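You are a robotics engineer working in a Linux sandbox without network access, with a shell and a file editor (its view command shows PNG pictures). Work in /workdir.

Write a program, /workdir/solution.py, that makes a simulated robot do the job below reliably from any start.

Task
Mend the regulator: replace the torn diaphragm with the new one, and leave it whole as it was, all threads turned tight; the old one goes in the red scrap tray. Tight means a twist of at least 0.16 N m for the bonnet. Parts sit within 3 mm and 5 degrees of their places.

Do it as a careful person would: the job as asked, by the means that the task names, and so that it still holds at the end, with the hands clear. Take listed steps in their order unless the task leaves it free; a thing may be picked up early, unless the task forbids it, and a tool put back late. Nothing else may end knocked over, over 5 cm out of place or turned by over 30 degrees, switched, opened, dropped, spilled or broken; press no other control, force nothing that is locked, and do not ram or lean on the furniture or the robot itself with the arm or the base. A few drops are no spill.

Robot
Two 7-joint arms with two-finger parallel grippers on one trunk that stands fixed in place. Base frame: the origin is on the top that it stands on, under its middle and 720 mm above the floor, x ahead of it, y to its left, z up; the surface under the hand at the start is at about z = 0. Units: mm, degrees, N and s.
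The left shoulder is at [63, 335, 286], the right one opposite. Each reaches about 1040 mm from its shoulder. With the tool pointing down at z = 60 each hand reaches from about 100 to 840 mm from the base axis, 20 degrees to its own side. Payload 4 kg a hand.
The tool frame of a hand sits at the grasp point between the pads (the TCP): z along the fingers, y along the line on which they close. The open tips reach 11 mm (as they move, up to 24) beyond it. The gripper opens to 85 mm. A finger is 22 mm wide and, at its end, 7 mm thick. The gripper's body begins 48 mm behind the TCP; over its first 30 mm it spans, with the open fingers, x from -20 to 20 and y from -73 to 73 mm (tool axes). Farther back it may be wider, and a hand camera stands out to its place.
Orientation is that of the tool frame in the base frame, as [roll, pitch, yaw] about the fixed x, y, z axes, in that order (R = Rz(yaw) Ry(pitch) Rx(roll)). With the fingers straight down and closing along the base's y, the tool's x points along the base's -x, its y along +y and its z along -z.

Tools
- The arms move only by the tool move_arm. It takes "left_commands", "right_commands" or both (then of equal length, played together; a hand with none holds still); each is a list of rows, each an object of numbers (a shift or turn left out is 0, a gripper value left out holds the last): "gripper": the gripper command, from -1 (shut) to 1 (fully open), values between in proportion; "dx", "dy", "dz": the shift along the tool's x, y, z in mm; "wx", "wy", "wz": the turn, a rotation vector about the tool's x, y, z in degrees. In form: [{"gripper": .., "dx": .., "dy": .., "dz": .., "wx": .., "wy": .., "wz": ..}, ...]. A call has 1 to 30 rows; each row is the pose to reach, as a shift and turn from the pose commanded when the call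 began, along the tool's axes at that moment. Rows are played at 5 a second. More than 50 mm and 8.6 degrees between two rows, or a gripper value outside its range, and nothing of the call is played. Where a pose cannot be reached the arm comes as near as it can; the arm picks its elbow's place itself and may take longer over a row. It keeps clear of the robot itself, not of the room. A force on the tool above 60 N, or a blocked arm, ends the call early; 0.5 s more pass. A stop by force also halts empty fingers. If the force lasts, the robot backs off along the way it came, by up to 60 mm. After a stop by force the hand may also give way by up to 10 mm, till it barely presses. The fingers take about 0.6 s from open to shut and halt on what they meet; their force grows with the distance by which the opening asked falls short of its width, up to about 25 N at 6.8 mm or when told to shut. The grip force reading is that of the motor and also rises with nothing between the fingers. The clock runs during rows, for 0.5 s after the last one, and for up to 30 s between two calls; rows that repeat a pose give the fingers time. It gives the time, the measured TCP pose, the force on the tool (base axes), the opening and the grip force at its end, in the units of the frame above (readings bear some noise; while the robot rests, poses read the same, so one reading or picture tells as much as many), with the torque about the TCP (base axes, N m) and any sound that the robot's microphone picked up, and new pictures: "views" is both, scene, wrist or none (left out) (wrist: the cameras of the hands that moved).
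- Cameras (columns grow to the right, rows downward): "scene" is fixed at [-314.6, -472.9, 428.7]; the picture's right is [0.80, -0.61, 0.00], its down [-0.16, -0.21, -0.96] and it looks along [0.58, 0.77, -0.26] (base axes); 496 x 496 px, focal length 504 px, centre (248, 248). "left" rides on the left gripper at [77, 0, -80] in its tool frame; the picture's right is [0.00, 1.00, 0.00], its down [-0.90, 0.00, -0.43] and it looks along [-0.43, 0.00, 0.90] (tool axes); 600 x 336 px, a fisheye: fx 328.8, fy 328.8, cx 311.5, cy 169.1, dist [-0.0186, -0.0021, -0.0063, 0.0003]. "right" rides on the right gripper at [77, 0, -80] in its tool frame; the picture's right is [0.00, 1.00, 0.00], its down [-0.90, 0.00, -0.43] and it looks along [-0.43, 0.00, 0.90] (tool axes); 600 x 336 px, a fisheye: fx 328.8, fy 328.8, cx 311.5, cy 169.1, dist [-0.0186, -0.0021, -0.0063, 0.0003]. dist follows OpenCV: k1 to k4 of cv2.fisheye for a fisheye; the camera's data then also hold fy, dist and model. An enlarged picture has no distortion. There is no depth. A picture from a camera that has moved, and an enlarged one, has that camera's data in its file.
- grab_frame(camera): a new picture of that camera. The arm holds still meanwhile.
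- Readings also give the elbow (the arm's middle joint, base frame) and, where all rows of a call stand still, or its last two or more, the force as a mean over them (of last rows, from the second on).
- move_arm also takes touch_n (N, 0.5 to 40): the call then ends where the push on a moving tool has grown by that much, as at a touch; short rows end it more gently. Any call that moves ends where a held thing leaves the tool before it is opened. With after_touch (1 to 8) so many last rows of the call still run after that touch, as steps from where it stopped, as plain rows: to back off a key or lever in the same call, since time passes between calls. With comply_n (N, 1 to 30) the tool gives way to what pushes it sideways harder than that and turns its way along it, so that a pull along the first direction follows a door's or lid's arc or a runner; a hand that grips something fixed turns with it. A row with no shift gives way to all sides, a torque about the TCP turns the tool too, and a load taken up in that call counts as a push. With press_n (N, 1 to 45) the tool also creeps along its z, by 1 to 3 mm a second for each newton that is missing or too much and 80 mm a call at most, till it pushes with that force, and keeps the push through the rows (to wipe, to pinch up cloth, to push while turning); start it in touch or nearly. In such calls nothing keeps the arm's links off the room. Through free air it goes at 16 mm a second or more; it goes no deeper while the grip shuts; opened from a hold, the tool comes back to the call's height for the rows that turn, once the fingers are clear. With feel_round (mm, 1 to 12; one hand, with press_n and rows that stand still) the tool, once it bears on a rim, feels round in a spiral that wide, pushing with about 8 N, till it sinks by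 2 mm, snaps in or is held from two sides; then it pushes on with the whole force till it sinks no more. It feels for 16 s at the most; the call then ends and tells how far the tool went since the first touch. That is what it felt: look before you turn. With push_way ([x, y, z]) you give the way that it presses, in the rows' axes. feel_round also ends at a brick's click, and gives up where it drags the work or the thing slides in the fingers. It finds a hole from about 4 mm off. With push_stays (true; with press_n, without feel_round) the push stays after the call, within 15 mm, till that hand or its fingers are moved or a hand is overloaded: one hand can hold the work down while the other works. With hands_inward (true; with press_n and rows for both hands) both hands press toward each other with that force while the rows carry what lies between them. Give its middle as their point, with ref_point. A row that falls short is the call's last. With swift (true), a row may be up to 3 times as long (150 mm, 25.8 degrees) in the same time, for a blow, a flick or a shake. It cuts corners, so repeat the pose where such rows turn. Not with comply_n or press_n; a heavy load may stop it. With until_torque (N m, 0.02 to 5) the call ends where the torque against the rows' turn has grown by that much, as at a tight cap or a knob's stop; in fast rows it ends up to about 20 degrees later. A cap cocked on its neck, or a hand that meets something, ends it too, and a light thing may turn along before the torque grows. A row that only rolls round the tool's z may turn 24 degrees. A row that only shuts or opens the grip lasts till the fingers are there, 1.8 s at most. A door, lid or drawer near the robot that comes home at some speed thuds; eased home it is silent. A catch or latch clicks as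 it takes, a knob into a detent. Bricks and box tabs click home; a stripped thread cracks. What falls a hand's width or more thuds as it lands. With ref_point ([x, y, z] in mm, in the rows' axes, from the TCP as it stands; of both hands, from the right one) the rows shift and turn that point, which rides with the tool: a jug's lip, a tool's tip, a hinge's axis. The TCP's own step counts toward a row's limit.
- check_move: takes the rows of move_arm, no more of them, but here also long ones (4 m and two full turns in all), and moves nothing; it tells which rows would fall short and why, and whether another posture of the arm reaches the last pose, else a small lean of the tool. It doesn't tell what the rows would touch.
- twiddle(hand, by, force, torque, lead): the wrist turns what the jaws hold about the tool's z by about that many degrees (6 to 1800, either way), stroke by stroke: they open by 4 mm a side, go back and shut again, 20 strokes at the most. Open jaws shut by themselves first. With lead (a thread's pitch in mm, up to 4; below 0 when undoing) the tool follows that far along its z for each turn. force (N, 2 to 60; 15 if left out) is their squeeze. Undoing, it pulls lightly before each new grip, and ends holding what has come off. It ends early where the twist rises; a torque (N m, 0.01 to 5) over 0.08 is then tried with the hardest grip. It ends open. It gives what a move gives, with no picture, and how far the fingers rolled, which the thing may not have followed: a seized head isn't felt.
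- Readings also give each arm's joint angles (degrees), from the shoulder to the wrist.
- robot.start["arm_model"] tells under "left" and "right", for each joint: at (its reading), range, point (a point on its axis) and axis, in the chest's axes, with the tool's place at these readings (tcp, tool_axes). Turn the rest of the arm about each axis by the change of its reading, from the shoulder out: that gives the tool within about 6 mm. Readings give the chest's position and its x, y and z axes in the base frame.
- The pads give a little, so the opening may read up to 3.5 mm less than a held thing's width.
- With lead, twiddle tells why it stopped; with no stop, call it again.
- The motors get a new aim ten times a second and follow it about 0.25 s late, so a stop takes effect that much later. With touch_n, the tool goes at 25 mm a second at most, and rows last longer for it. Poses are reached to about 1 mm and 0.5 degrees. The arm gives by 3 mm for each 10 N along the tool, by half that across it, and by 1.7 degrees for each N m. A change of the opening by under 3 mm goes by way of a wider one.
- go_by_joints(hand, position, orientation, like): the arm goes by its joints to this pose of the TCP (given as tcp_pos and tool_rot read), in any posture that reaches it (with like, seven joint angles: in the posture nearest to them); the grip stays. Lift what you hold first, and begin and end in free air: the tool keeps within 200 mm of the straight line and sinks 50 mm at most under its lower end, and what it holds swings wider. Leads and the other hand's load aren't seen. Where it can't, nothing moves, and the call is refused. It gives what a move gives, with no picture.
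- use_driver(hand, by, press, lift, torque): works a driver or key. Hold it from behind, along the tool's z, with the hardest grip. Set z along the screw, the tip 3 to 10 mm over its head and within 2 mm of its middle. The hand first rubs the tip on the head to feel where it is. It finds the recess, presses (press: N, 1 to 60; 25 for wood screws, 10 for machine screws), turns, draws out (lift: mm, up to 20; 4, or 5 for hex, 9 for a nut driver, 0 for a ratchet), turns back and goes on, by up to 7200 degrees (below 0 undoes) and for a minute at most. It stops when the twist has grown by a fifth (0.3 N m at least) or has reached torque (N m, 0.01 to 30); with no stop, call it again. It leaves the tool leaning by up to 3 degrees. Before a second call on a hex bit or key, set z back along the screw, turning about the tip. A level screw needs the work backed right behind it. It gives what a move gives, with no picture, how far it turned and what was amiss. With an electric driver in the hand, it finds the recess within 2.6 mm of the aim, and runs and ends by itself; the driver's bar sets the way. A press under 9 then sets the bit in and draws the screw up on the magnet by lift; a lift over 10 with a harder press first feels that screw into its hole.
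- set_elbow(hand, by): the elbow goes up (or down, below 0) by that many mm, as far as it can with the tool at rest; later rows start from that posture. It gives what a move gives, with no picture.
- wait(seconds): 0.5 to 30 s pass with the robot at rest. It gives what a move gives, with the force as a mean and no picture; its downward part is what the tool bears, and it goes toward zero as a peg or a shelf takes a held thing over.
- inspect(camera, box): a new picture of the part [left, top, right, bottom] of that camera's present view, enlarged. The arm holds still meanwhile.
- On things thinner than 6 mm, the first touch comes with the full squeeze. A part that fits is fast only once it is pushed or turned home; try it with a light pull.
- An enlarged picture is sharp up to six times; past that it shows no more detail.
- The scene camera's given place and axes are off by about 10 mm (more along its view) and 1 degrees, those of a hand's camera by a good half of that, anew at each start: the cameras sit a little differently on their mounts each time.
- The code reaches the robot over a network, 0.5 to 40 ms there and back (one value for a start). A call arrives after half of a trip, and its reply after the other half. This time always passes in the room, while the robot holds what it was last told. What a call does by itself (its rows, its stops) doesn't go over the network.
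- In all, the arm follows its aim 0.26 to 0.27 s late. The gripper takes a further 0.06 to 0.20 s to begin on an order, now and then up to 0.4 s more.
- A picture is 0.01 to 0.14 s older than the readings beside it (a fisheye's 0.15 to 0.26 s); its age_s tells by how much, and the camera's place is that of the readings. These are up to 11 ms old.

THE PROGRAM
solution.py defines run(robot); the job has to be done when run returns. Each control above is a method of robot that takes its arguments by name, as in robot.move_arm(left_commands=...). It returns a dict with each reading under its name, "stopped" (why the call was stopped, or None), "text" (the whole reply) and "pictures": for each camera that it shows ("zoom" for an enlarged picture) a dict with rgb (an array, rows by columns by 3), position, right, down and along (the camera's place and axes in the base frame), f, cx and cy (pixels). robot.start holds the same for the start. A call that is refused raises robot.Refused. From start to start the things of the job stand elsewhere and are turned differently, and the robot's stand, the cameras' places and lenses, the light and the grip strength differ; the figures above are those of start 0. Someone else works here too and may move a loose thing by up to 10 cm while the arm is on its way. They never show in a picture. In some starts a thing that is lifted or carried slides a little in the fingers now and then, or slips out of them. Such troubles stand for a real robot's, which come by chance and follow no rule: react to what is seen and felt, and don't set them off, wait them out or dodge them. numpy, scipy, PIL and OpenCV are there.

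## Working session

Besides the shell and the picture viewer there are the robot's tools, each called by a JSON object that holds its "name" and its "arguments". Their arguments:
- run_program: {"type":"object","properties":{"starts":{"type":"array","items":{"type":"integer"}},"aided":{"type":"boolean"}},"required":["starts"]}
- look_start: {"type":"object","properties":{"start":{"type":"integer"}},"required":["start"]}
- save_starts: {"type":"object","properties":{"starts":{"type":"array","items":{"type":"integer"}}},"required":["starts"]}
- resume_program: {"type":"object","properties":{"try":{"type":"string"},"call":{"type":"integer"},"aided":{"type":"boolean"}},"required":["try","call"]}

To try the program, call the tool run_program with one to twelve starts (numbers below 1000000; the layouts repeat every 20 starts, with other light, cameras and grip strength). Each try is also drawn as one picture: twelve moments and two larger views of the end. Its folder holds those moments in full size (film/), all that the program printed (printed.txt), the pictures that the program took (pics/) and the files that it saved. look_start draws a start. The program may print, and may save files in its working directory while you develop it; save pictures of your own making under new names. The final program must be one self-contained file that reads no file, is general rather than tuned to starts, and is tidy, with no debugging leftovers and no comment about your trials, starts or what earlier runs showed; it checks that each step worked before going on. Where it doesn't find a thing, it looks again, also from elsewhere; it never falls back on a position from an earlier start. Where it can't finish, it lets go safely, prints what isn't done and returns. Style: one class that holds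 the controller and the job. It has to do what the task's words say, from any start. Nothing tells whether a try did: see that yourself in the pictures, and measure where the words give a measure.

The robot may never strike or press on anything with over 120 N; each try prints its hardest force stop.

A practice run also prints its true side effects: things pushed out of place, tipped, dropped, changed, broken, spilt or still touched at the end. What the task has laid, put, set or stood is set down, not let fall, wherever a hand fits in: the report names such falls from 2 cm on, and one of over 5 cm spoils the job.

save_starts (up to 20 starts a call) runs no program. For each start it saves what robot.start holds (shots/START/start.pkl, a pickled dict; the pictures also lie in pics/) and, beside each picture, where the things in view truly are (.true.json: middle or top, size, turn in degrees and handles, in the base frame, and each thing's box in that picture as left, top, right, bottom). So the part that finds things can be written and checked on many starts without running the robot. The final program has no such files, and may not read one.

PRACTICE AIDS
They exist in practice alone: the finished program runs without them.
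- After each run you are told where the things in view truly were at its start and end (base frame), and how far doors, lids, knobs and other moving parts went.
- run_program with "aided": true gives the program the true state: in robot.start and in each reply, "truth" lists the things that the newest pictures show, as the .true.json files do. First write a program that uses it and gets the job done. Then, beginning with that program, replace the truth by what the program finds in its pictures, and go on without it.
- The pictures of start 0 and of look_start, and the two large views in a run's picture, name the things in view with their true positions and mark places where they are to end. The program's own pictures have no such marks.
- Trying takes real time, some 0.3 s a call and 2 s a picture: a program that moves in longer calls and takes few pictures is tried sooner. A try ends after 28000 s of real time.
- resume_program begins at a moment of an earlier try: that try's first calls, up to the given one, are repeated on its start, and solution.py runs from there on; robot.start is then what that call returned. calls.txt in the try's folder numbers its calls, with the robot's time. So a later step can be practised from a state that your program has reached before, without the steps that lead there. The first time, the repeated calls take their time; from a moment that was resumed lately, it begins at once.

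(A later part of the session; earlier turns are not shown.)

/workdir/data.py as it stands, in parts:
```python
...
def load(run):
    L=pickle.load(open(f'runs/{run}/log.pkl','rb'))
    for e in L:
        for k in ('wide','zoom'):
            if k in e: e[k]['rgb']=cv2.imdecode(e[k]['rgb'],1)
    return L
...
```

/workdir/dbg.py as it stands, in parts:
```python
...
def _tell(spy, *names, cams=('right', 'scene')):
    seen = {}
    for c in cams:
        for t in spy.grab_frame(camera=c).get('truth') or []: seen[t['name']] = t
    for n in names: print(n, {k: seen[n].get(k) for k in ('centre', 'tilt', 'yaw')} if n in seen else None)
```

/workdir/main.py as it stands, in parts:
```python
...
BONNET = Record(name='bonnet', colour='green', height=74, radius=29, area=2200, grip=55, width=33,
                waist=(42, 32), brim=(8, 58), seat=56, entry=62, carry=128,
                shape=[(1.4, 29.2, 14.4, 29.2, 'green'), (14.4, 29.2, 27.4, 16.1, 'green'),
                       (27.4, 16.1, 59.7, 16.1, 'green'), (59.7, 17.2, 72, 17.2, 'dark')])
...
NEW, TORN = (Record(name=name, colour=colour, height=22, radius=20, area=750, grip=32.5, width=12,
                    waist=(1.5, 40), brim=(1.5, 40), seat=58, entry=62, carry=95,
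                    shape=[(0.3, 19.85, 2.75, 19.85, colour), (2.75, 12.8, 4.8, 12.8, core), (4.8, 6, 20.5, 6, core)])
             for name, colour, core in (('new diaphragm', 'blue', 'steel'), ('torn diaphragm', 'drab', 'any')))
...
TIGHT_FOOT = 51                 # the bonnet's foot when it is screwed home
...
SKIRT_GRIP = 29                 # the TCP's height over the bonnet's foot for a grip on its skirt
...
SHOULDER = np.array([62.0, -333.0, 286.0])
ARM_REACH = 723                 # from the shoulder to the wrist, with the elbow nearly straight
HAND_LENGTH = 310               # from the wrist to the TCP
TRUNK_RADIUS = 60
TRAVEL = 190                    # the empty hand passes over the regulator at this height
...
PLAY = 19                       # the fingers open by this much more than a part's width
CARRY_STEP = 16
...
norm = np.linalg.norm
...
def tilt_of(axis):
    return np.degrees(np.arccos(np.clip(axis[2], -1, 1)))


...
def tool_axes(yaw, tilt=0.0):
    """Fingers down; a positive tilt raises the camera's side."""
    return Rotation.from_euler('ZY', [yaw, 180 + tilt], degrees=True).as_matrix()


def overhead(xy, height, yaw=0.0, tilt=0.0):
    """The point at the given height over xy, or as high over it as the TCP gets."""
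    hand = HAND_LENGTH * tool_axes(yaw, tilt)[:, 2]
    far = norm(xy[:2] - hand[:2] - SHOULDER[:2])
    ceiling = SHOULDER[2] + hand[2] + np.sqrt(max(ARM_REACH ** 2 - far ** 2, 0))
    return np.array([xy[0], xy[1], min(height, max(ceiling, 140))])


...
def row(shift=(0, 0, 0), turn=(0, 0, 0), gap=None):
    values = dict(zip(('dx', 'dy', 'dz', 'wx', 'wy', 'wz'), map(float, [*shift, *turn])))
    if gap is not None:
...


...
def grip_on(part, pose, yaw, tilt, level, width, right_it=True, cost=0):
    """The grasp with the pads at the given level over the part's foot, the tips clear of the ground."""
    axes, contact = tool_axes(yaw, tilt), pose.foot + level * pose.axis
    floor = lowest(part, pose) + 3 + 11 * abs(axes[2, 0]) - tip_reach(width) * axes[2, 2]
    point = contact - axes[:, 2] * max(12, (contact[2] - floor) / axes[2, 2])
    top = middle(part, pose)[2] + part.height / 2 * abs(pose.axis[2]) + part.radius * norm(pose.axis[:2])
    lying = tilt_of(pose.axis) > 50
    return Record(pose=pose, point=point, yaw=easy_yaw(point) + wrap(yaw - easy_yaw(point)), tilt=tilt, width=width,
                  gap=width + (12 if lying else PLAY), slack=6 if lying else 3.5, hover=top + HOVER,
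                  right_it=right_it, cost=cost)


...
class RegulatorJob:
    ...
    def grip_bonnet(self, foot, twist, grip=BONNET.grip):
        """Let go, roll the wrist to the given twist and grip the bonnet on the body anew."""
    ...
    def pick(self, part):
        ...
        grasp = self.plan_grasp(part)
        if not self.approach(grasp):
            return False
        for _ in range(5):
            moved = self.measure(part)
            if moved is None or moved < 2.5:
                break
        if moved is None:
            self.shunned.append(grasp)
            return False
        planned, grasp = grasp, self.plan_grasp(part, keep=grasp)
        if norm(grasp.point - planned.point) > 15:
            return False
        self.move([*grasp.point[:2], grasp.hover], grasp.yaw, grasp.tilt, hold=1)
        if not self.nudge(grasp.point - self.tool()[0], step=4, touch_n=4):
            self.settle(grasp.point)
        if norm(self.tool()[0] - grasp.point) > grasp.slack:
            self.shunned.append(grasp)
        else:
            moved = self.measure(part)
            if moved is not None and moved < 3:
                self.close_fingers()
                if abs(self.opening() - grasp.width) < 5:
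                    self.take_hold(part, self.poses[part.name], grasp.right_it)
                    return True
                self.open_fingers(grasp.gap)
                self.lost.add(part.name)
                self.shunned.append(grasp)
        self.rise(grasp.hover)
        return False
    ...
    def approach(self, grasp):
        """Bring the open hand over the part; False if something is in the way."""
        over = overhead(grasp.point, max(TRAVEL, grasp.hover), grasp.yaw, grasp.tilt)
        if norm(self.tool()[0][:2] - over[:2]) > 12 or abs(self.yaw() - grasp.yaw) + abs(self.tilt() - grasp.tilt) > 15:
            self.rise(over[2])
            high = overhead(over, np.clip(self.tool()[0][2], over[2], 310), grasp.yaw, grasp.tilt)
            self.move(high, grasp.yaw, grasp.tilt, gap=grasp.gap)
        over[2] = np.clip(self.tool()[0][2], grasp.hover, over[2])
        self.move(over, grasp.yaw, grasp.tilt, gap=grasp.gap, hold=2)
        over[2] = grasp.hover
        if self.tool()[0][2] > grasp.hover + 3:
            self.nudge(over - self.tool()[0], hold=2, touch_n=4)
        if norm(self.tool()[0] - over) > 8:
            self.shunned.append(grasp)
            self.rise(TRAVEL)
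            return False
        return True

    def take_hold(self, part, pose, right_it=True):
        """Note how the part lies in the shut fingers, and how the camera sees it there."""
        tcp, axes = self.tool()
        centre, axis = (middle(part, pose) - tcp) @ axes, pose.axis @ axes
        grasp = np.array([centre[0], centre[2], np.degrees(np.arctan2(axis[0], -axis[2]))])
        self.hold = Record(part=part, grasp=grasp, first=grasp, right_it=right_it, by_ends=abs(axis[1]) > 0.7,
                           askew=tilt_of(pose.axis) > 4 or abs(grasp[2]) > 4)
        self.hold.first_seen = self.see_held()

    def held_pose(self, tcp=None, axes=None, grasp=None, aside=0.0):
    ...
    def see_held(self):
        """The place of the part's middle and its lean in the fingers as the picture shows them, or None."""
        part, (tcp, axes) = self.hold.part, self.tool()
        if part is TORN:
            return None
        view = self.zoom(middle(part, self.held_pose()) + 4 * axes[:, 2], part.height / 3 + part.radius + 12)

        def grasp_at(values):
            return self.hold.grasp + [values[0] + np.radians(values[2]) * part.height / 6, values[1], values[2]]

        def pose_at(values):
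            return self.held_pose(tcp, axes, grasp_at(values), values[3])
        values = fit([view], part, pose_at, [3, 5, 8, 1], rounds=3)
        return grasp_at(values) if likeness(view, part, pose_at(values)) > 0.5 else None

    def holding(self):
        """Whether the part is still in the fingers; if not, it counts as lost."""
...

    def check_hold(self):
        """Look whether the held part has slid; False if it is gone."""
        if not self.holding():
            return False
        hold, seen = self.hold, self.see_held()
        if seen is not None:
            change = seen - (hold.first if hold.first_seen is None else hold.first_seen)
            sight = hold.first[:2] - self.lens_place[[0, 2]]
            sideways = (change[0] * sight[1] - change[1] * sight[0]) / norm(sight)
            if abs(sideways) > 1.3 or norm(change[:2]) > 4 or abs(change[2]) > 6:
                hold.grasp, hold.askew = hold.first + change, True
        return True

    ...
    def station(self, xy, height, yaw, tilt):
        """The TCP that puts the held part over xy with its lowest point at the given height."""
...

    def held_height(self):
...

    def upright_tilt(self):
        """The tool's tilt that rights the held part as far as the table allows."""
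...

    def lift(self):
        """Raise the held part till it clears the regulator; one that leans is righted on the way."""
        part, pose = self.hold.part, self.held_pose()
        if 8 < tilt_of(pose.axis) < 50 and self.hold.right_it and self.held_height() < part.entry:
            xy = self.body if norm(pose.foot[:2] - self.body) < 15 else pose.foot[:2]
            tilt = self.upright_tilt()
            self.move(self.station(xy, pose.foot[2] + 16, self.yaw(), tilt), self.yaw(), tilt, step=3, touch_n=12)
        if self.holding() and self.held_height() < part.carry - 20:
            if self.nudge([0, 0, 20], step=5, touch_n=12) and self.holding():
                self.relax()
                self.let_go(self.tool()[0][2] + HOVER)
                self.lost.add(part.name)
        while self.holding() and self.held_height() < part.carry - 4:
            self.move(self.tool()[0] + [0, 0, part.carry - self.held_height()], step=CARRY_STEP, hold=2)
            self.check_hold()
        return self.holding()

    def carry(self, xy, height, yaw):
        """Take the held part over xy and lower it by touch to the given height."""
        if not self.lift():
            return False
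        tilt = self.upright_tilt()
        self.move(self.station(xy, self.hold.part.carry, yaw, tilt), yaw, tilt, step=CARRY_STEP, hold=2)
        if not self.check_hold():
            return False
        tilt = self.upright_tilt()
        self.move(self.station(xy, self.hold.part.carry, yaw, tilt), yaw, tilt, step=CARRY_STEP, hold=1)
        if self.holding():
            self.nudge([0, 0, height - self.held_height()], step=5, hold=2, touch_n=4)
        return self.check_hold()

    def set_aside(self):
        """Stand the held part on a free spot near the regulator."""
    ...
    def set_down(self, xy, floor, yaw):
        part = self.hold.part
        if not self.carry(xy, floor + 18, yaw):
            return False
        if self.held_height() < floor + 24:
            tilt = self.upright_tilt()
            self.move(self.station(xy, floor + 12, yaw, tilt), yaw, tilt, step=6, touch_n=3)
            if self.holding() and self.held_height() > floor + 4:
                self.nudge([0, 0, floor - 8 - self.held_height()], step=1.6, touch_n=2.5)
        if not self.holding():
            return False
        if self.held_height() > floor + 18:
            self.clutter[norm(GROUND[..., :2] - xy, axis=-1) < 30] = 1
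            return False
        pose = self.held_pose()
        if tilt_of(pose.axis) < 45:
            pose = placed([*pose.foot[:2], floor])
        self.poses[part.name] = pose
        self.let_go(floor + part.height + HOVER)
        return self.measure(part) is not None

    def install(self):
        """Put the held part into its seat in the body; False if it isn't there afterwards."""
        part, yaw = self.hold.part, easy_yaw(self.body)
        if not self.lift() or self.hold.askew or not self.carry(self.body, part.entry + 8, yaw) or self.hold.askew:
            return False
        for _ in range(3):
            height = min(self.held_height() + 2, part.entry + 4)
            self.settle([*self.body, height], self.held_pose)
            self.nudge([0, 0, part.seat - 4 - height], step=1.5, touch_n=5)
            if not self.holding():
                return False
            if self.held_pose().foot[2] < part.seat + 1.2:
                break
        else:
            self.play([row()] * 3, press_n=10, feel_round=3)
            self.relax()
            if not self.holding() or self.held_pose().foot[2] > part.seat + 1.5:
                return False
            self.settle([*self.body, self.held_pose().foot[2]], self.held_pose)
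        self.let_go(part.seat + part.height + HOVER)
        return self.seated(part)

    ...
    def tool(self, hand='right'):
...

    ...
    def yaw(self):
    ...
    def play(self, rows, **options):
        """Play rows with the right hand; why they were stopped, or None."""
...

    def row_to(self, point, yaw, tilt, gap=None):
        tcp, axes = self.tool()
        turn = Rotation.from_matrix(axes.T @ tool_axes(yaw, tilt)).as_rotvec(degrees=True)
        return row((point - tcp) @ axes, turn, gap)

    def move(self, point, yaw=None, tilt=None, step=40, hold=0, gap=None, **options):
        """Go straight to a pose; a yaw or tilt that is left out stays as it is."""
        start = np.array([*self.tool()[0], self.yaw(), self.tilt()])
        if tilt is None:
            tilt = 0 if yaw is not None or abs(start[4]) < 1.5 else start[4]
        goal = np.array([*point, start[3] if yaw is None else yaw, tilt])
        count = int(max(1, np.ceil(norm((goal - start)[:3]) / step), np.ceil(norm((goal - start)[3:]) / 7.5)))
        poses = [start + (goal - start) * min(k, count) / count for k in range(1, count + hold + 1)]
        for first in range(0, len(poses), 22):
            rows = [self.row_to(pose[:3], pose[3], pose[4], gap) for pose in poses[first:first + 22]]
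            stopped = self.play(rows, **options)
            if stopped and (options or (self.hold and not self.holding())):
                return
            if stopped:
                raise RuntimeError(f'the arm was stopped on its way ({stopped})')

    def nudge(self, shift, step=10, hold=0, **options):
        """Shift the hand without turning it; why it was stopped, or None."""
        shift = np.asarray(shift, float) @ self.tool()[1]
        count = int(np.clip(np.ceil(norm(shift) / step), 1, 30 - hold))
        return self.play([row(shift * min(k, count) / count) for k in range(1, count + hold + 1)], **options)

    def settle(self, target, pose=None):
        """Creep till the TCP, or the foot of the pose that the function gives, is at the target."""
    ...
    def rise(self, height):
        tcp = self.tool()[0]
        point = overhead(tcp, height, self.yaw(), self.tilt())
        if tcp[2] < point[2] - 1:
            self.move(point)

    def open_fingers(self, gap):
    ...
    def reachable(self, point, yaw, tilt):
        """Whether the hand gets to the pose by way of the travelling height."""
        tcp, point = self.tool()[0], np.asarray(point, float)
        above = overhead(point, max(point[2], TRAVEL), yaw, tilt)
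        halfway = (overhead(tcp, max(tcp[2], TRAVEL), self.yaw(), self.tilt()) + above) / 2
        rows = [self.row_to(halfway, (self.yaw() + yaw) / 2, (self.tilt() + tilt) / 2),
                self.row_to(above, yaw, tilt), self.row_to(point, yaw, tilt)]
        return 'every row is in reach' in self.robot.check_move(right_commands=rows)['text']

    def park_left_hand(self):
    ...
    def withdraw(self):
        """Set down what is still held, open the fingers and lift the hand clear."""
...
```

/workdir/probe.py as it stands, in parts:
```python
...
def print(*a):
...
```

```bash
cd /workdir && grep -n "see_held\|inspect" runs/017_start8/dbg.txt | sed -n '/#14[0-9]/,/#19[0-9]/p' | cut -c1-200 | head -40; ls runs/017_start8/pics | head -5; cat sheet.py
```

```text
187:      #141 inspect pic23
199:      #146 inspect pic24
206:      #149 inspect pic25
210:      > see_held 
211:        #151 inspect pic26
212:      < see_held [ 3.9  6.2 73. ] pose <[240.8  18.3  31.9] tilt 102 az 17> TRUE mid [273.0, 28.0, 24.0] tilt 102 err [2.3 1.1 0.5] age 0 grasp [-3.5 13.1 76.5] askew True cpu 1.0
232:          > see_held 
233:            #164 inspect pic27
234:          < see_held [-3.7 12.6 76.8] pose <[241.9  16.8 160. ] tilt 102 az 18> TRUE mid [274.0, 27.0, 152.0] tilt 102 err [2.4 0.8 0.6] age 0 grasp [-3.5 13.1 76.5] askew True cpu 0.8
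239:        > see_held 
240:          #166 inspect pic28
241:        < see_held [-19.5  28.7  85.5] pose <[346.5  51.  135.3] tilt 15 az 74> TRUE mid [349.0, 59.0, 179.0] tilt 12 err [ 0.2  1.3 -8. ] age 0 grasp [-11.1  19.4  80.3] askew True cpu 0.9
246:        > see_held 
247:          #169 inspect pic29
248:        < see_held [-26.4  34.5  89.5] pose <[347.3  45.6 109.9] tilt 24 az 73> TRUE mid [349.0, 51.0, 172.0] tilt 13 err [  2.8   9.3 -28.4] age 0 grasp [-26.9  35.6  89.1] askew True cpu 0.8
270:          > see_held 
271:            #183 inspect pic30
272:          < see_held [-32.3  39.5  93.2] pose <[347.9  45.7 141.5] tilt 28 az 75> TRUE mid [349.0, 51.0, 211.0] tilt 13 err [  3.6  11.6 -36.9] age 0 grasp [-33.8  41.4  93. ] askew True cpu 0.7
276:          > see_held 
277:            #185 inspect pic31
278:          < see_held [-39.3  44.9  98.2] pose <[347.2  46.3 143. ] tilt 32 az 74> TRUE mid [349.0, 52.0, 219.0] tilt 12 err [  3.6  13.1 -44.6] age 0 grasp [-39.7  46.3  96.7] askew True cpu 0.5
282:          > see_held 
283:            #187 inspect pic32
284:          < see_held [-36.4  42.9  96. ] pose <[346.6  45.5 145.6] tilt 37 az 74> TRUE mid [348.0, 52.0, 229.0] tilt 12 err [  4.7  14.8 -53.8] age 0 grasp [-46.7  51.8 101.7] askew True cpu 0.7
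289:        > see_held 
290:          #189 inspect pic33
291:        < see_held [-36.9  43.3  96.6] pose <[249.6 -26.8 144.8] tilt 35 az 101> TRUE mid [249.0, -21.0, 225.0] tilt 12 err [ -3.4  14.9 -49.8] age 0 grasp [-43.8  49.8  99.5] askew True cpu 0.9
296:        > see_held 
297:          #192 inspect pic34
000_left.json
000_left.png
000_right.json
000_right.png
000_scene.json
import cv2,glob,numpy as np,sys,os
def sheet(fs,n=3,w=600,out='t.png'):
    ims=[]
    for f in fs:
        im=cv2.imread(f); s=w/max(im.shape[:2]); im=cv2.resize(im,None,fx=s,fy=s,interpolation=cv2.INTER_AREA if s<1 else cv2.INTER_CUBIC)
        cv2.putText(im,'/'.join(f.split('/')[-3:])[:-4].replace('/pics',''),(3,16),0,0.55,(0,255,255),1); ims.append(im)
    rows=[]
    for i in range(0,len(ims),n):
        r=ims[i:i+n]; H=max(x.shape[0] for x in r); c=np.zeros((H,w*n,3),np.uint8)
        for k,x in enumerate(r): c[:x.shape[0],k*w:k*w+x.shape[1]]=x
        rows.append(c)
    cv2.imwrite(out,np.vstack(rows))
if __name__=='__main__':
    sheet(sys.argv[3:],int(sys.argv[1]),int(sys.argv[2]))
```

```bash
cd /workdir && ls runs/017_start8/pics | grep png | sed -n 26,34p; python sheet.py 4 330 $(ls runs/017_start8/pics/*.png | sed -n 28,35p)
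```

```text
168_zoom.png
174_zoom.png
177_zoom.png
180_zoom.png
193_zoom.png
195_zoom.png
199_zoom.png
213_zoom.png
215_zoom.png
```

View /workdir/t.png

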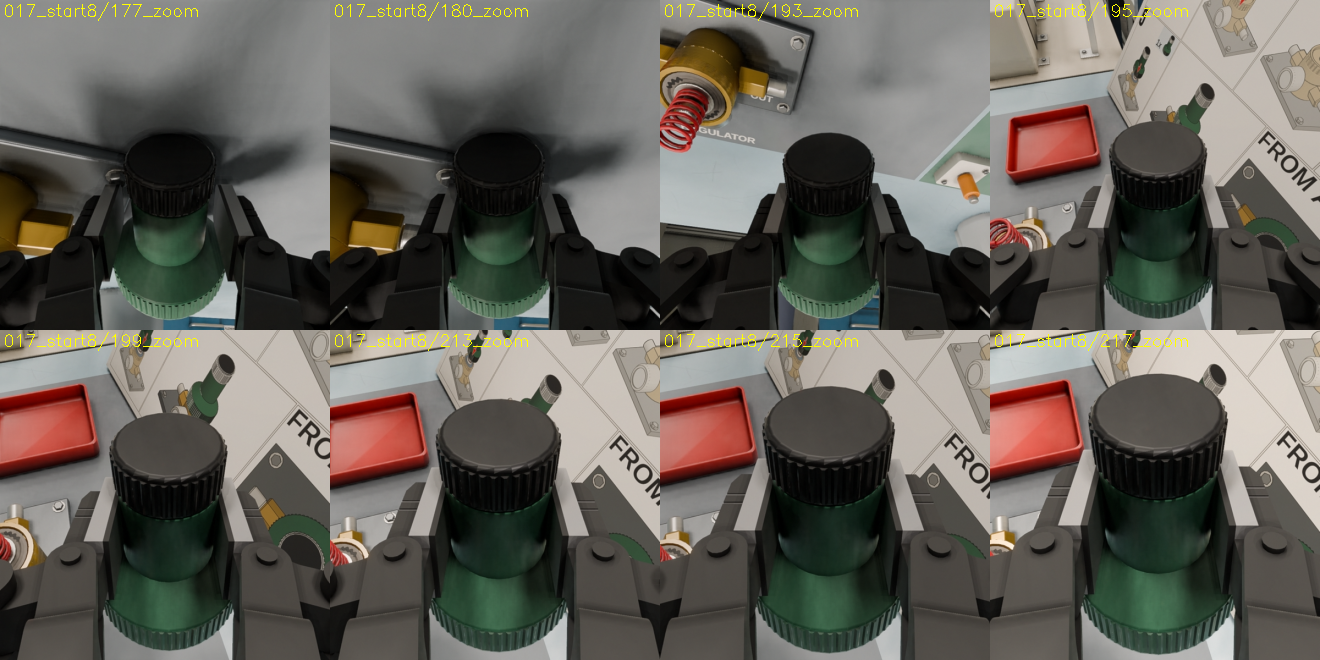

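```bash
cd /workdir && python - <<'E'
import numpy as np, pickle, glob
from scipy.spatial.transform import Rotation as R
S=np.array([62,-333,286])
for p,r in [([346.4, 40.4, 183.2],[-178.9, -64.6, 73.0]),([237.1, -36.8, 135.2],[-179.8, -27.5, 57.2]),([193.3, 113.8, 190.3],[-179.9, 21.5, 23.6])]:
    A=R.from_euler('xyz',r,degrees=True).as_matrix(); w=p-310*A[:,2]; print(w, np.linalg.norm(w-S))
s=pickle.load(open(glob.glob('shots/*/start.pkl')[0],'rb'))
for j in s['arm_model']['right']['joints'] if 'joints' in s['arm_model']['right'] else s['arm_model']['right']: print(j)
E
```

```text
[ 270.23225543 -229.0884021   316.14538662] 234.66366722513942
[ 160.46881655 -157.70589415  410.17168305] 236.3106816218644
[297.62935099 158.7899386  478.72900677] 578.3796372704667
at
range
point
axis
slides
tcp
tool_axes
```

```bash
cd /workdir && cp main.py main_v17.py && python - <<'E'
s=open('main.py').read()
def rep(a,b,n=1):
    global s
    assert s.count(a)==n,(a,s.count(a))
    s=s.replace(a,b)

rep('''ARM_REACH = 723                 # from the shoulder to the wrist, with the elbow nearly straight
''','''ARM_FOLD, ARM_REACH = 280, 723  # from the shoulder to the wrist, with the elbow bent and nearly straight
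''')

# move: plan anew from the measured pose for every call
rep('''    def row_to(self, point, yaw, tilt, gap=None):
        tcp, axes = self.tool()
        turn = Rotation.from_matrix(axes.T @ tool_axes(yaw, tilt)).as_rotvec(degrees=True)
        return row((point - tcp) @ axes, turn, gap)
''','''    def row_to(self, point, goal_axes, gap=None):
        tcp, axes = self.tool()
        return row((point - tcp) @ axes, Rotation.from_matrix(axes.T @ goal_axes).as_rotvec(degrees=True), gap)
''')
a=s.index("        start = np.array([*self.tool()[0], self.yaw(), self.tilt()])\n        if tilt is None:")
b=s.index("    def nudge(self")
s=s[:a]+'''        if tilt is None:
            tilt = 0 if yaw is not None or abs(self.tilt()) < 1.5 else self.tilt()
        goal = np.array([*point, self.yaw() if yaw is None else yaw, tilt])
        for _ in range(5):
            start = np.array([*self.tool()[0], self.yaw(), self.tilt()])
            way = goal - start
            skew = Rotation.from_matrix(tool_axes(*start[3:]).T @ self.tool()[1]).as_rotvec()
            count = int(np.ceil(max(1, norm(way[:3]) / step, (norm(way[3:]) + np.degrees(norm(skew))) / 7.5)))
            rows = []
            for share in np.minimum(np.arange(1, count + hold + 1) / count, 1)[:22]:
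                pose = start + share * way
                axes = tool_axes(*pose[3:]) @ Rotation.from_rotvec((1 - share) * skew).as_matrix()
                rows.append(self.row_to(pose[:3], axes, gap))
            stopped = self.play(rows, **options)
            if stopped and not options and (not self.hold or self.holding()):
                raise RuntimeError(f'the arm was stopped on its way ({stopped})')
            if stopped or len(rows) == count + hold:
                return

'''+s[b:]
rep('''        tcp, point = self.tool()[0], np.asarray(point, float)
        above = overhead(point, max(point[2], TRAVEL), yaw, tilt)
        halfway = (overhead(tcp, max(tcp[2], TRAVEL), self.yaw(), self.tilt()) + above) / 2
        rows = [self.row_to(halfway, (self.yaw() + yaw) / 2, (self.tilt() + tilt) / 2),
                self.row_to(above, yaw, tilt), self.row_to(point, yaw, tilt)]
        return 'every row is in reach' in self.robot.check_move(right_commands=rows)['text']
''','''        tcp, point, axes = self.tool()[0], np.asarray(point, float), tool_axes(yaw, tilt)
        if norm(point - HAND_LENGTH * axes[:, 2] - SHOULDER) < ARM_FOLD:
            return False
        above = overhead(point, max(point[2], TRAVEL))
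        halfway = (overhead(tcp, max(tcp[2], TRAVEL)) + above) / 2
        rows = [self.row_to(halfway, tool_axes((self.yaw() + yaw) / 2)), self.row_to(above, tool_axes(yaw)),
                self.row_to(overhead(point, point[2] + 80, yaw, tilt), axes) if tilt else self.row_to(point, axes),
                self.row_to(point, axes)]
        return 'every row is in reach' in self.robot.check_move(right_commands=rows)['text']
''')

# approach: travel upright, tilt over the part
a=s.index("        over = overhead(grasp.point, max(TRAVEL, grasp.hover), grasp.yaw, grasp.tilt)")
b=s.index("            self.shunned.append(grasp)\n            self.rise(TRAVEL)")
s=s[:a]+'''        over = overhead(grasp.point, max(TRAVEL, grasp.hover))
        if norm(self.tool()[0][:2] - over[:2]) > 12 or abs(self.yaw() - grasp.yaw) > 15:
            self.rise(over[2])
            self.move(overhead(over, np.clip(self.tool()[0][2], over[2], 310)), grasp.yaw, gap=grasp.gap)
        over[2] = np.clip(self.tool()[0][2], grasp.hover, over[2])
        self.move(over, grasp.yaw, gap=grasp.gap, hold=2)
        over[2] = grasp.hover
        if self.tool()[0][2] > grasp.hover + 3 or grasp.tilt:
            self.move(over, grasp.yaw, grasp.tilt, step=10, hold=2, touch_n=4)
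        if norm(self.tool()[0] - over) > 8 or abs(self.yaw() - grasp.yaw) + abs(self.tilt() - grasp.tilt) > 6:
'''+s[b:]
rep('''        point = overhead(tcp, height, self.yaw(), self.tilt())
        if tcp[2] < point[2] - 1:
            self.move(point)
''','''        point = overhead(tcp, height, self.yaw(), self.tilt())
        if tcp[2] < point[2] - 1:
            self.move(point)
''')

# carry: travel nearly upright, tilt at the place
rep('''        tilt = self.upright_tilt()
        self.move(self.station(xy, self.hold.part.carry, yaw, tilt), yaw, tilt, step=CARRY_STEP, hold=2)
        if not self.check_hold():
            return False
''','''        self.move(self.station(xy, self.hold.part.carry, yaw, 0), yaw, 0, step=CARRY_STEP, hold=2)
        if not self.check_hold():
            return False
''')

# in-hand estimate
rep('''        self.hold = Record(part=part, grasp=grasp, first=grasp, right_it=right_it, by_ends=abs(axis[1]) > 0.7,
                           askew=tilt_of(pose.axis) > 4 or abs(grasp[2]) > 4)
        self.hold.first_seen = self.see_held()
''','''        self.hold = Record(part=part, grasp=grasp, first=grasp, bias=np.zeros(3), right_it=right_it,
                           by_ends=abs(axis[1]) > 0.7, askew=tilt_of(pose.axis) > 4 or abs(grasp[2]) > 4)
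        seen = self.see_held()
        if seen is not None:
            self.hold.bias = seen - grasp
''')
rep('''        if part is TORN:
            return None
''','''        if part is TORN or self.hold.by_ends or abs(self.hold.first[2]) > 45:
            return None
''')
rep('''            return self.hold.grasp + [values[0] + np.radians(values[2]) * part.height / 6, values[1], values[2]]
''','''            shift = values[0] + np.radians(values[2]) * part.height / 6
            return self.hold.grasp + self.hold.bias + [shift, values[1], values[2]]
''')
rep('''            change = seen - (hold.first if hold.first_seen is None else hold.first_seen)
''','''            change = seen - hold.bias - hold.first
''')

rep("gap=width + (12 if lying else PLAY), slack=6 if lying else 3.5,","gap=width + (12 if lying else PLAY), slack=7 if lying else 3.5,")
rep("            if moved is not None and moved < 3:\n","            if moved is not None and moved < grasp.slack:\n")

# set down: let go only after a touch
rep('''            self.move(self.station(xy, floor + 12, yaw, tilt), yaw, tilt, step=6, touch_n=3)
            if self.holding() and self.held_height() > floor + 4:
                self.nudge([0, 0, floor - 8 - self.held_height()], step=1.6, touch_n=2.5)
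''','''            self.move(self.station(xy, floor + 12, yaw, tilt), yaw, tilt, step=6, touch_n=3)
            if self.holding() and self.held_height() > floor + 4:
                self.lower(self.held_height() - floor + 8)
''')
rep('''    def install(self):
''','''    def lower(self, depth):
        """Go down till the held part touches, beyond the expected depth if need be."""
        for shift in (depth, 25, 25):
            if self.nudge([0, 0, -shift], step=1.6, touch_n=2.5):
                return

    def install(self):
''')
rep('''            if self.holding():
                self.nudge([0, 0, -5 - self.held_height()], step=4, touch_n=3)
''','''            if self.holding():
                self.move(self.tool()[0], tilt=0, touch_n=3)
            if self.holding():
                self.lower(self.held_height() + 8)
''')
open('main.py','w').write(s)
E
python -c "import main"; cat main.py dbg.py drop.py > solution.py
```

```text
(no output)
```

{"name": "run_program", "arguments": {"starts": [6,8,10,12], "aided": true}}

```text
start 6: the program ran to its end; ended at 871 s after 673 calls; force stops 0; side effects: none; picture: runs/018_start6/film.png
truly, at the start (base frame, mm): diaphragm middle [181.0, 10.0, 11.0], turned 87.0 degrees; bonnet middle [295.0, 65.0, 88.0], turned -90.0 degrees; red scrap tray top [320.0, 230.0, 4.0], turned -90.0 degrees; gas meter middle [660.0, 585.0, 220.0], turned 0.0 degrees; dust cap middle [725.0, 600.0, 355.0], turned 0.0 degrees; regulator leaflet middle [547.0, 43.0, 133.0], turned -74.0 degrees; scrap tray middle [320.0, 230.0, 12.0], turned -90.0 degrees; pulse sensor middle [230.0, -230.0, 28.0], turned -90.0 degrees
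truly, at the end (base frame, mm): diaphragm middle [295.0, 65.0, 69.0], turned 79.0 degrees; bonnet middle [295.0, 65.0, 88.0], turned 33.0 degrees; torn diaphragm middle [318.0, 209.0, 15.0], turned 59.0 degrees; red scrap tray top [320.0, 229.0, 4.0], turned -90.0 degrees; regulator leaflet middle [547.0, 43.0, 133.0], turned -74.0 degrees; scrap tray middle [320.0, 229.0, 12.0], turned -90.0 degrees; dust cap middle [595.0, 600.0, 355.0], turned 0.0 degrees; pulse sensor middle [230.0, -230.0, 28.0], turned -90.0 degrees
DROP torn diaphragm 0 f0.74 tilt -4 -> ([318.0, 209.0, 15.0], 128)
DROP bonnet 1 f1.00 tilt 10 -> ([295.0, 65.0, 93.0], 0)
The bonnet was tightened with 0.29 N m.
The regulator is mended.
calls 673 pics 137 clock 871.4

start 8: the program ran to its end; ended at 569 s after 413 calls; force stops 0; side effects: rg torn was dropped, not set down; picture: runs/018_start8/film.png
truly, at the start (base frame, mm): diaphragm middle [79.0, -19.0, 11.0], turned 89.0 degrees; bonnet middle [245.0, 115.0, 88.0], turned -90.0 degrees; red scrap tray top [270.0, 280.0, 4.0], turned -90.0 degrees; regulator leaflet middle [481.0, 189.0, 133.0], turned -82.0 degrees; gas meter middle [610.0, 635.0, 220.0], turned 0.0 degrees; scrap tray middle [270.0, 280.0, 12.0], turned -90.0 degrees; pulse sensor middle [180.0, -180.0, 28.0], turned -90.0 degrees; yellow hose plug middle [94.0, 482.0, 8.0], turned -90.0 degrees; yellow hose plug middle [94.0, 538.0, 8.0], turned -90.0 degrees; green hose plug middle [94.0, 590.0, 8.0], turned -90.0 degrees
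truly, at the end (base frame, mm): diaphragm middle [244.0, 115.0, 69.0], turned 161.0 degrees; bonnet middle [245.0, 115.0, 88.0], turned -115.0 degrees; torn diaphragm middle [273.0, 279.0, 15.0], turned -121.0 degrees; red scrap tray top [270.0, 280.0, 4.0], turned -90.0 degrees; regulator leaflet middle [486.0, 190.0, 133.0], turned -81.0 degrees; scrap tray middle [270.0, 280.0, 12.0], turned -90.0 degrees; pulse sensor middle [180.0, -180.0, 28.0], turned -90.0 degrees
DROP bonnet 0 f0.00 tilt -7 -> ([380.0, 31.0, 24.0], 102)
DROP torn diaphragm 0 f1.00 tilt -7 -> ([273.0, 279.0, 15.0], 0)
The bonnet was tightened with 0.28 N m.
The regulator is mended.
calls 413 pics 62 clock 568.6

start 10: the program ran to its end; ended at 719 s after 483 calls; force stops 0; side effects: none; picture: runs/018_start10/film.png
truly, at the start (base frame, mm): diaphragm middle [360.0, 121.0, 11.0], turned 158.0 degrees; bonnet middle [295.0, 115.0, 88.0], turned -90.0 degrees; red scrap tray top [320.0, 280.0, 4.0], turned -90.0 degrees; regulator leaflet middle [573.0, 79.0, 133.0], turned -91.0 degrees; gas meter middle [660.0, 635.0, 220.0], turned 0.0 degrees; pulse sensor middle [230.0, -180.0, 28.0], turned -90.0 degrees; scrap tray middle [320.0, 280.0, 12.0], turned -90.0 degrees
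truly, at the end (base frame, mm): diaphragm middle [294.0, 115.0, 69.0], turned -135.0 degrees; bonnet middle [295.0, 115.0, 88.0], turned 62.0 degrees; torn diaphragm middle [321.0, 281.0, 15.0], turned -85.0 degrees; red scrap tray top [320.0, 281.0, 4.0], turned -90.0 degrees; scrap tray middle [320.0, 281.0, 12.0], turned -90.0 degrees; regulator leaflet middle [573.0, 79.0, 133.0], turned -91.0 degrees; pulse sensor middle [230.0, -180.0, 28.0], turned -90.0 degrees
DROP bonnet 0 f0.00 tilt 2 -> ([147.0, 96.0, 24.0], 102)
DROP bonnet 1 f0.00 tilt 0 -> ([172.0, 89.0, 24.0], 102)
The bonnet was tightened with 0.27 N m.
The regulator is mended.
calls 483 pics 80 clock 718.6

start 12: the program ran to its end; ended at 660 s after 465 calls; force stops 0; side effects: none; picture: runs/018_start12/film.png
truly, at the start (base frame, mm): diaphragm middle [192.0, 71.0, 11.0], turned -163.0 degrees; bonnet middle [295.0, 65.0, 88.0], turned -90.0 degrees; red scrap tray top [320.0, 230.0, 4.0], turned -90.0 degrees; dust cap middle [595.0, 600.0, 355.0], turned 0.0 degrees; gas meter middle [660.0, 585.0, 220.0], turned 0.0 degrees; regulator leaflet middle [565.0, 9.0, 133.0], turned -75.0 degrees; dust cap middle [725.0, 600.0, 355.0], turned 0.0 degrees; scrap tray middle [320.0, 230.0, 12.0], turned -90.0 degrees; pulse sensor middle [230.0, -230.0, 28.0], turned -90.0 degrees
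truly, at the end (base frame, mm): diaphragm middle [295.0, 65.0, 69.0], turned -175.0 degrees; bonnet middle [295.0, 65.0, 88.0], turned 28.0 degrees; torn diaphragm middle [320.0, 231.0, 15.0], turned -84.0 degrees; red scrap tray top [320.0, 230.0, 4.0], turned -90.0 degrees; scrap tray middle [320.0, 230.0, 12.0], turned -90.0 degrees; regulator leaflet middle [568.0, 10.0, 133.0], turned -76.0 degrees; dust cap middle [595.0, 600.0, 355.0], turned 0.0 degrees; pulse sensor middle [230.0, -230.0, 28.0], turned -90.0 degrees
DROP spring 0 f1.00 tilt 9 -> ([423.0, 68.0, 10.0], 90)
DROP spring 1 f0.00 tilt -1 -> ([410.0, 133.0, 10.0], 90)
The bonnet was tightened with 0.45 N m.
The regulator is mended.
calls 465 pics 74 clock 659.8
```

```bash
cd /workdir && sed -n '/^> tighten/,/^< tighten/p' runs/018_start12/dbg.txt | grep -v "^    #.*n[123] \|wait" | cut -c1-260 | tail -24; grep -h "> check_bonnet_home" runs/01[3-8]*/dbg.txt | awk '{print $3}' | tr '\n' ' '; grep -h "tightened" runs/01[3-8]*/printed.txt | awk '{print $6}' | tr '\n' ' '
```

```text
      #436 move n2  t626.9 [295.3, 64.7, 106.0] [179.9, 0.3, -18.7] F[-0.5, 0.1, 0.6] T-0.01 op51.7 
      #437 move n5  t628.5 [295.8, 65.0, 106.4] [180.0, -0.2, 79.6] F[0.6, -0.1, -0.8] T0.03 op51.7 
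      #438 move n2  t629.5 [294.8, 64.4, 106.7] [-179.9, 0.0, 79.3] F[-0.1, -0.3, 0.5] T0.03 op51.7 
      #439 move n2  t630.5 [294.8, 64.4, 106.7] [-179.9, 0.0, 79.3] F[0.0, -0.6, 0.1] T-0.01 op51.7 
      #440 move n2  t631.4 [295.0, 65.4, 105.6] [-179.9, 0.0, 79.3] F[-0.4, 0.1, 0.1] T-0.01 op51.7 
      #441 move n3  t633.0 [295.1, 65.4, 105.8] [-179.9, 0.0, 79.3] F[-0.1, -0.2, 1.0] T0.0 op32.6 
    < grip_bonnet None cpu 0.0
    > twist 
    < twist 0.27 cpu 0.0
    > twist 
    < twist 0.23 cpu 0.0
    > twist 
    < twist 0.27 cpu 0.0
    > twist 
    < twist 0.45 cpu 0.0
  < draw_tight True cpu 0.1
  #458 move n2  t650.5 [294.5, 65.3, 105.8] [-179.6, 0.0, 71.4] F[-0.5, -0.3, -0.8] T-0.06 op51.9 
  > check_bonnet_home 1069.40
    #460 move n5  t653.0 [295.2, 65.2, 166.8] [-179.9, 0.2, 89.7] F[-0.2, -0.4, -0.3] T0.0 op51.9 
    #461 inspect pic73
    #462 move n13  t656.3 [295.2, 66.1, 167.0] [180.0, -0.2, 9.6] F[0.6, 0.0, -0.2] T0.02 op51.9 
    #463 inspect pic74
  < check_bonnet_home None cpu 0.7
< tighten None cpu 0.9
1068.70 1070.20 1068.20 1074.40 1070.00 1069.20 1069.30 1069.00 1067.40 1072.80 1068.20 1067.20 1068.10 1069.40 1068.40 1069.10 0.31 0.29 0.29 0.29 0.29 0.27 0.28 0.27 0.29 0.30 0.27 0.31 0.27 0.45 0.29 0.28 
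```

```bash
cd /workdir; sed -n '/^> tighten/,/^< tighten/p' runs/018_start12/dbg.txt | grep -n "until\|#4[45][0-9]" | cut -c1-250 | tail -26; echo; grep -h "until_torque" runs/018_start{6,8,10}/dbg.txt | grep "grew" | cut -c1-330
```

```text
20:  #403 move n12 {'until_torque': 0.15} t569.2 [295.4, 64.8, 110.5] [-179.8, 0.1, -30.4] F[-2.7, -3.7, 4.1] T0.02 op32.7 
28:  #409 move n12 {'until_torque': 0.15} t580.5 [295.0, 64.9, 109.9] [180.0, -0.1, -30.4] F[-0.8, -1.0, -0.2] T-0.04 op33.0 
40:  #419 move n12 {'until_torque': 0.15} t595.1 [295.3, 64.7, 109.1] [-180.0, 0.1, -30.5] F[-0.9, -1.3, 0.2] T-0.04 op32.9 
47:  #424 move n12 {'until_torque': 0.15} t605.2 [295.0, 64.7, 107.8] [180.0, -0.1, -30.6] F[0.0, -0.5, 0.6] T-0.03 op32.7 
55:  #430 move n12 {'until_torque': 0.15} t616.1 [295.2, 64.8, 106.7] [-179.9, 0.1, -30.5] F[-0.2, 0.0, 0.0] T-0.07 op32.6 
62:  #435 move n12 {'until_torque': 0.15} t625.7 [295.8, 64.5, 106.1] [179.9, 0.3, -19.7] F[0.2, -0.1, -0.5] T-0.2 op33.0 ['stopped in row 12 (right hand): the torque grew by the amount asked; the commanded pose is now the measured one']
69:      #440 move n2  t631.4 [295.0, 65.4, 105.6] [-179.9, 0.0, 79.3] F[-0.4, 0.1, 0.1] T-0.01 op51.7 
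70:      #441 move n3  t633.0 [295.1, 65.4, 105.8] [-179.9, 0.0, 79.3] F[-0.1, -0.2, 1.0] T0.0 op32.6 
72:    #442 move n2  t633.9 [295.2, 65.4, 105.8] [-179.9, 0.0, 77.8] F[0.2, -1.1, 0.0] T0.29 op32.6 
74:      #443 wait n0 {'seconds': 0.5} t635.0 [295.2, 65.4, 105.8] [-179.9, 0.0, 77.7] F[0.1, 0.5, -0.1] T0.27 op32.6 
75:      #444 wait n0 {'seconds': 0.5} t636.0 [295.2, 65.4, 105.8] [-179.9, 0.0, 77.7] F[0.3, 0.0, 0.4] T0.25 op32.6 
76:      #445 wait n0 {'seconds': 0.5} t637.0 [295.2, 65.3, 105.8] [-179.9, 0.0, 77.7] F[0.3, 0.6, 0.4] T0.25 op32.6 
78:    #446 move n2  t638.0 [295.2, 65.3, 105.8] [-179.9, 0.0, 76.1] F[0.1, -0.2, 0.8] T0.25 op32.6 
80:      #447 wait n0 {'seconds': 0.5} t639.0 [295.2, 65.3, 105.8] [-179.9, 0.0, 76.1] F[0.8, 1.3, -0.4] T0.22 op32.6 
81:      #448 wait n0 {'seconds': 0.5} t640.0 [295.2, 65.3, 105.8] [-179.9, 0.0, 76.1] F[-0.6, 0.7, -0.6] T0.21 op32.6 
82:      #449 wait n0 {'seconds': 0.5} t641.1 [295.2, 65.3, 105.8] [-179.9, 0.0, 76.1] F[-1.5, 0.7, -0.3] T0.23 op32.6 
84:    #450 move n2  t642.0 [295.2, 65.3, 105.8] [-179.9, 0.0, 74.1] F[-0.1, -0.7, -0.1] T0.3 op32.6 
86:      #451 wait n0 {'seconds': 0.5} t643.0 [295.2, 65.3, 105.8] [-179.9, 0.0, 74.0] F[0.9, 0.6, 0.8] T0.24 op32.6 
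87:      #452 wait n0 {'seconds': 0.5} t644.1 [295.2, 65.3, 105.8] [-179.9, 0.0, 74.0] F[0.3, -0.2, 0.1] T0.26 op32.6 
88:      #453 wait n0 {'seconds': 0.5} t645.1 [295.2, 65.3, 105.8] [-179.9, 0.0, 74.0] F[-0.5, -0.8, 0.1] T0.26 op32.6 
90:    #454 move n2  t646.1 [295.3, 65.5, 105.7] [-179.9, 0.0, 72.3] F[0.7, 0.4, 0.4] T0.48 op32.6 
92:      #455 wait n0 {'seconds': 0.5} t647.1 [295.3, 65.5, 105.7] [-179.9, -0.1, 72.3] F[-0.4, 0.6, 0.1] T0.47 op32.6 
93:      #456 wait n0 {'seconds': 0.5} t648.1 [295.3, 65.5, 105.7] [-179.9, -0.1, 72.3] F[0.3, 0.6, 0.1] T0.44 op32.6 
94:      #457 wait n0 {'seconds': 0.5} t649.1 [295.3, 65.5, 105.7] [180.0, -0.1, 72.2] F[0.8, 0.2, 0.3] T0.42 op32.6 
97:  #458 move n2  t650.5 [294.5, 65.3, 105.8] [-179.6, 0.0, 71.4] F[-0.5, -0.3, -0.8] T-0.06 op51.9 
99:    #459 move n2  t651.5 [295.5, 65.5, 168.0] [179.9, -0.1, 71.4] F[1.2, -0.2, 0.5] T-0.03 op51.9 

  #649 move n12 {'until_torque': 0.15} t843.7 [294.9, 64.8, 106.8] [-179.9, 0.1, -18.3] F[0.4, 0.2, 0.2] T-0.24 op32.8 ['stopped in row 12 (right hand): the torque grew by the amount asked; the commanded pose is now the measured one']
  #379 move n12 {'until_torque': 0.15} t531.8 [245.2, 114.9, 107.1] [-179.9, -0.2, -10.3] F[-0.8, -0.5, 0.3] T-0.23 op32.5 ['stopped in row 12 (right hand): the torque grew by the amount asked; the commanded pose is now the measured one']
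  #456 move n12 {'until_torque': 0.15} t688.0 [295.6, 114.7, 105.7] [-180.0, -0.3, -14.7] F[0.4, 0.6, -0.1] T-0.25 op32.3 ['stopped in row 12 (right hand): the torque grew by the amount asked; the commanded pose is now the measured one']
```

```bash
cd /workdir && grep -n "" runs/018_start12/calls.txt | sed -n 455,460p | cut -c1-140; grep "calibrate" runs/018_start12/dbg.txt | tail -1 | cut -c1-200; cat > strip.py <<'E'
def _SCRIPT(job, spy):
    job.body = np.array([295.2, 65.3])
    for grip in (BONNET.grip, SKIRT_GRIP):
        job.grip_bonnet(TIGHT_FOOT, 20, grip)
        out = []
        for k in range(30):
            job.turn(2, hold=1); out.append(job.reading['right_torque'][2])
            extra = [x for x in job.reading['text'].split('\n') if 'sound' in x or 'crack' in x or 'heard' in x]
            if extra: out.append(extra)
            if out[-1] == out[-1] and isinstance(out[-1], float) and out[-1] > 2.5: break
        print(grip, job.reading['right_finger_force'], out)
        _tell(spy, 'bonnet', cams=('right',))
    job.withdraw()
E
cat main.py dbg.py strip.py > solution.py
```

```text
455:455 647.1 s wait
456:456 648.1 s wait
457:457 649.1 s wait
458:458 650.5 s move_arm
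459:459 651.5 s move_arm
460:460 653.0 s move_arm
  < calibrate True mount [ 2.7 -2.3  1.3 -0.6  0.8 -0.5] body [295.  65.] grey [144.5 146.  142. ] TRUE [295.0, 65.0, 88.0] cpu 4.6
```

{"name": "resume_program", "arguments": {"try": "018_start12", "call": 457, "aided": true}}

```text
start 12: the program ran to its end; ended at 729 s after 81 calls; force stops 0; side effects: none; picture: runs/019_start12/film.png
truly, at the start (base frame, mm): diaphragm middle [192.0, 71.0, 11.0], turned -163.0 degrees; bonnet middle [295.0, 65.0, 88.0], turned -90.0 degrees; red scrap tray top [320.0, 230.0, 4.0], turned -90.0 degrees; dust cap middle [595.0, 600.0, 355.0], turned 0.0 degrees; gas meter middle [660.0, 585.0, 220.0], turned 0.0 degrees; regulator leaflet middle [565.0, 9.0, 133.0], turned -75.0 degrees; dust cap middle [725.0, 600.0, 355.0], turned 0.0 degrees; scrap tray middle [320.0, 230.0, 12.0], turned -90.0 degrees; pulse sensor middle [230.0, -230.0, 28.0], turned -90.0 degrees
truly, at the end (base frame, mm): diaphragm middle [295.0, 65.0, 69.0], turned -176.0 degrees; range spring middle [409.0, 151.0, 10.0], turned 24.0 degrees; bonnet middle [295.0, 65.0, 88.0], turned 28.0 degrees; torn diaphragm middle [320.0, 231.0, 15.0], turned -83.0 degrees; red scrap tray top [320.0, 230.0, 4.0], turned -90.0 degrees; scrap tray middle [320.0, 230.0, 12.0], turned -90.0 degrees; regulator leaflet middle [565.0, 9.0, 133.0], turned -75.0 degrees; dust cap middle [595.0, 600.0, 355.0], turned 0.0 degrees; pulse sensor middle [230.0, -230.0, 28.0], turned -90.0 degrees
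55 37.6 [0.44, 0.46, 0.43, 0.45, 0.54, 0.55, 0.58, 0.58, 0.47, 0.42, 0.42, 0.35, 0.33, 0.32, 0.33, 0.23, 0.26, 0.12, 0.37, 0.62, 0.66, 0.6, 0.56, 0.52, 0.43, 0.39, 0.35, 0.27, 0.2, 0.19]
bonnet {'centre': [295.0, 65.0, 88.0], 'tilt': 0, 'yaw': 28.0}
29 38.5 [0.07, -0.02, 0.21, 0.57, 0.95, 0.98, 0.86, 0.81, 0.73, 0.59, 0.6, 0.53, 0.49, 0.52, 0.32, 0.24, 0.13, 0.2, 0.66, 0.95, 1.01, 0.86, 0.83, 0.74, 0.67, 0.57, 0.52, 0.38, 0.35, 0.23]
bonnet {'centre': [295.0, 65.0, 88.0], 'tilt': 0, 'yaw': 28.0}
calls 79 pics 2 clock 728.7
```

```bash
cd /workdir && grep -n "< seated\|< install\|> install" runs/018_start12/dbg.txt | cut -c1-200
```

```text
565:  > install 
604:    < seated True pose <[294.7  65.   58. ] tilt 0 az 0> TRUE mid [295.0, 65.0, 69.0] tilt 0 err [-0.3  0.   0. ] age 0 cpu 0.2
605:  < install True cpu 2.3
635:  > install 
673:    < seated True pose <[295.8  65.8  63. ] tilt 0 az 0> TRUE mid [295.0, 65.0, 83.0] tilt 0 err [0.8 0.8 0. ] age 0 cpu 0.1
674:  < install True cpu 1.6
707:  > install 
747:    < seated True pose <[295.2  65.3  56. ] tilt 0 az 0> TRUE mid [295.0, 65.0, 93.0] tilt 0 err [0.2 0.3 0. ] age 0 cpu 0.2
748:  < install True cpu 2.2
```

View /workdir/runs/018_start12/film.png

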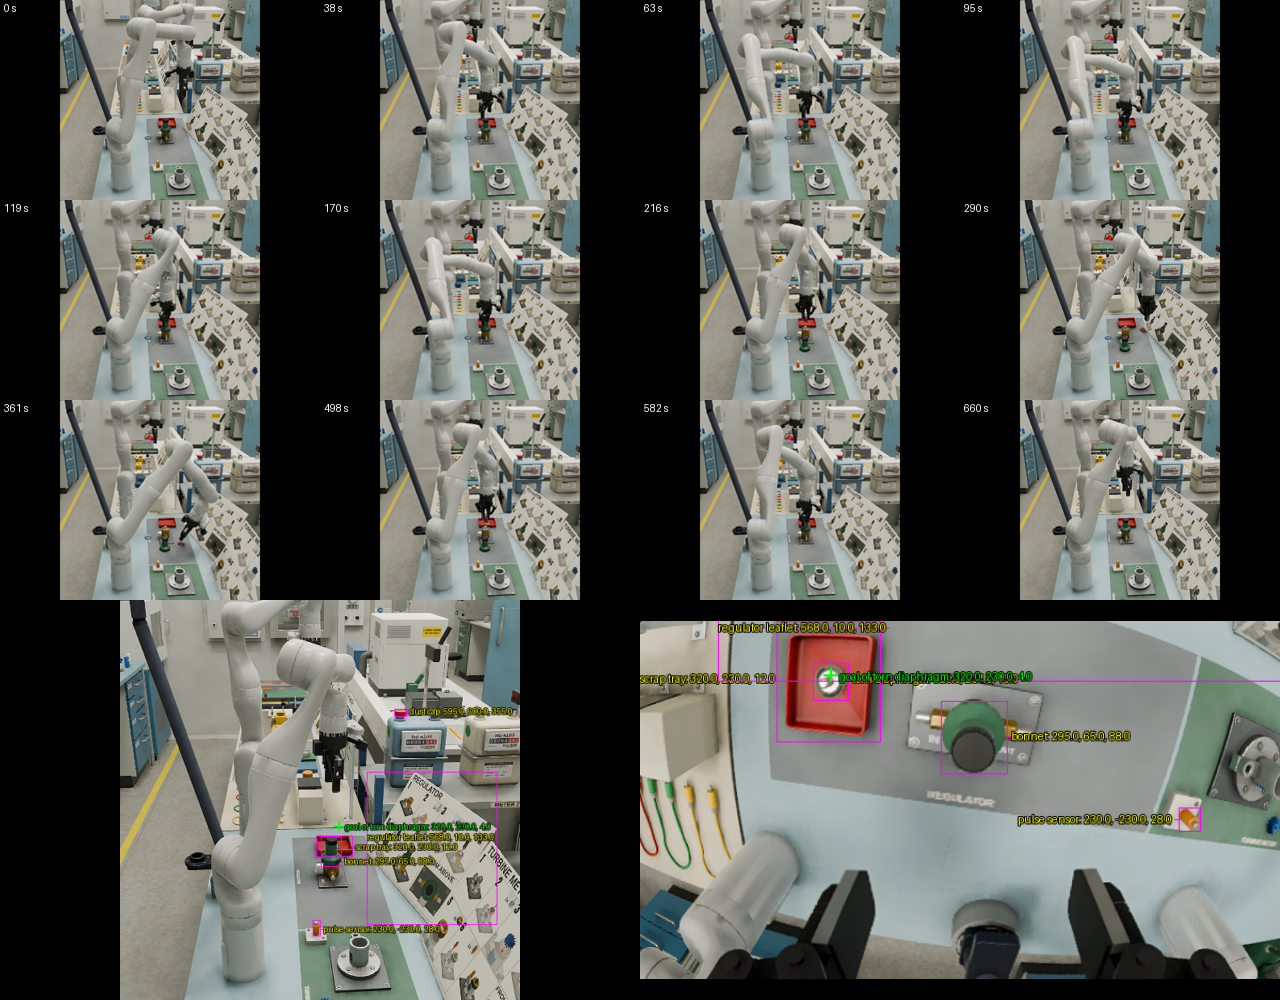

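```bash
cd /workdir && cat main.py dbg.py > solution.py
```

```text
(no output)
```

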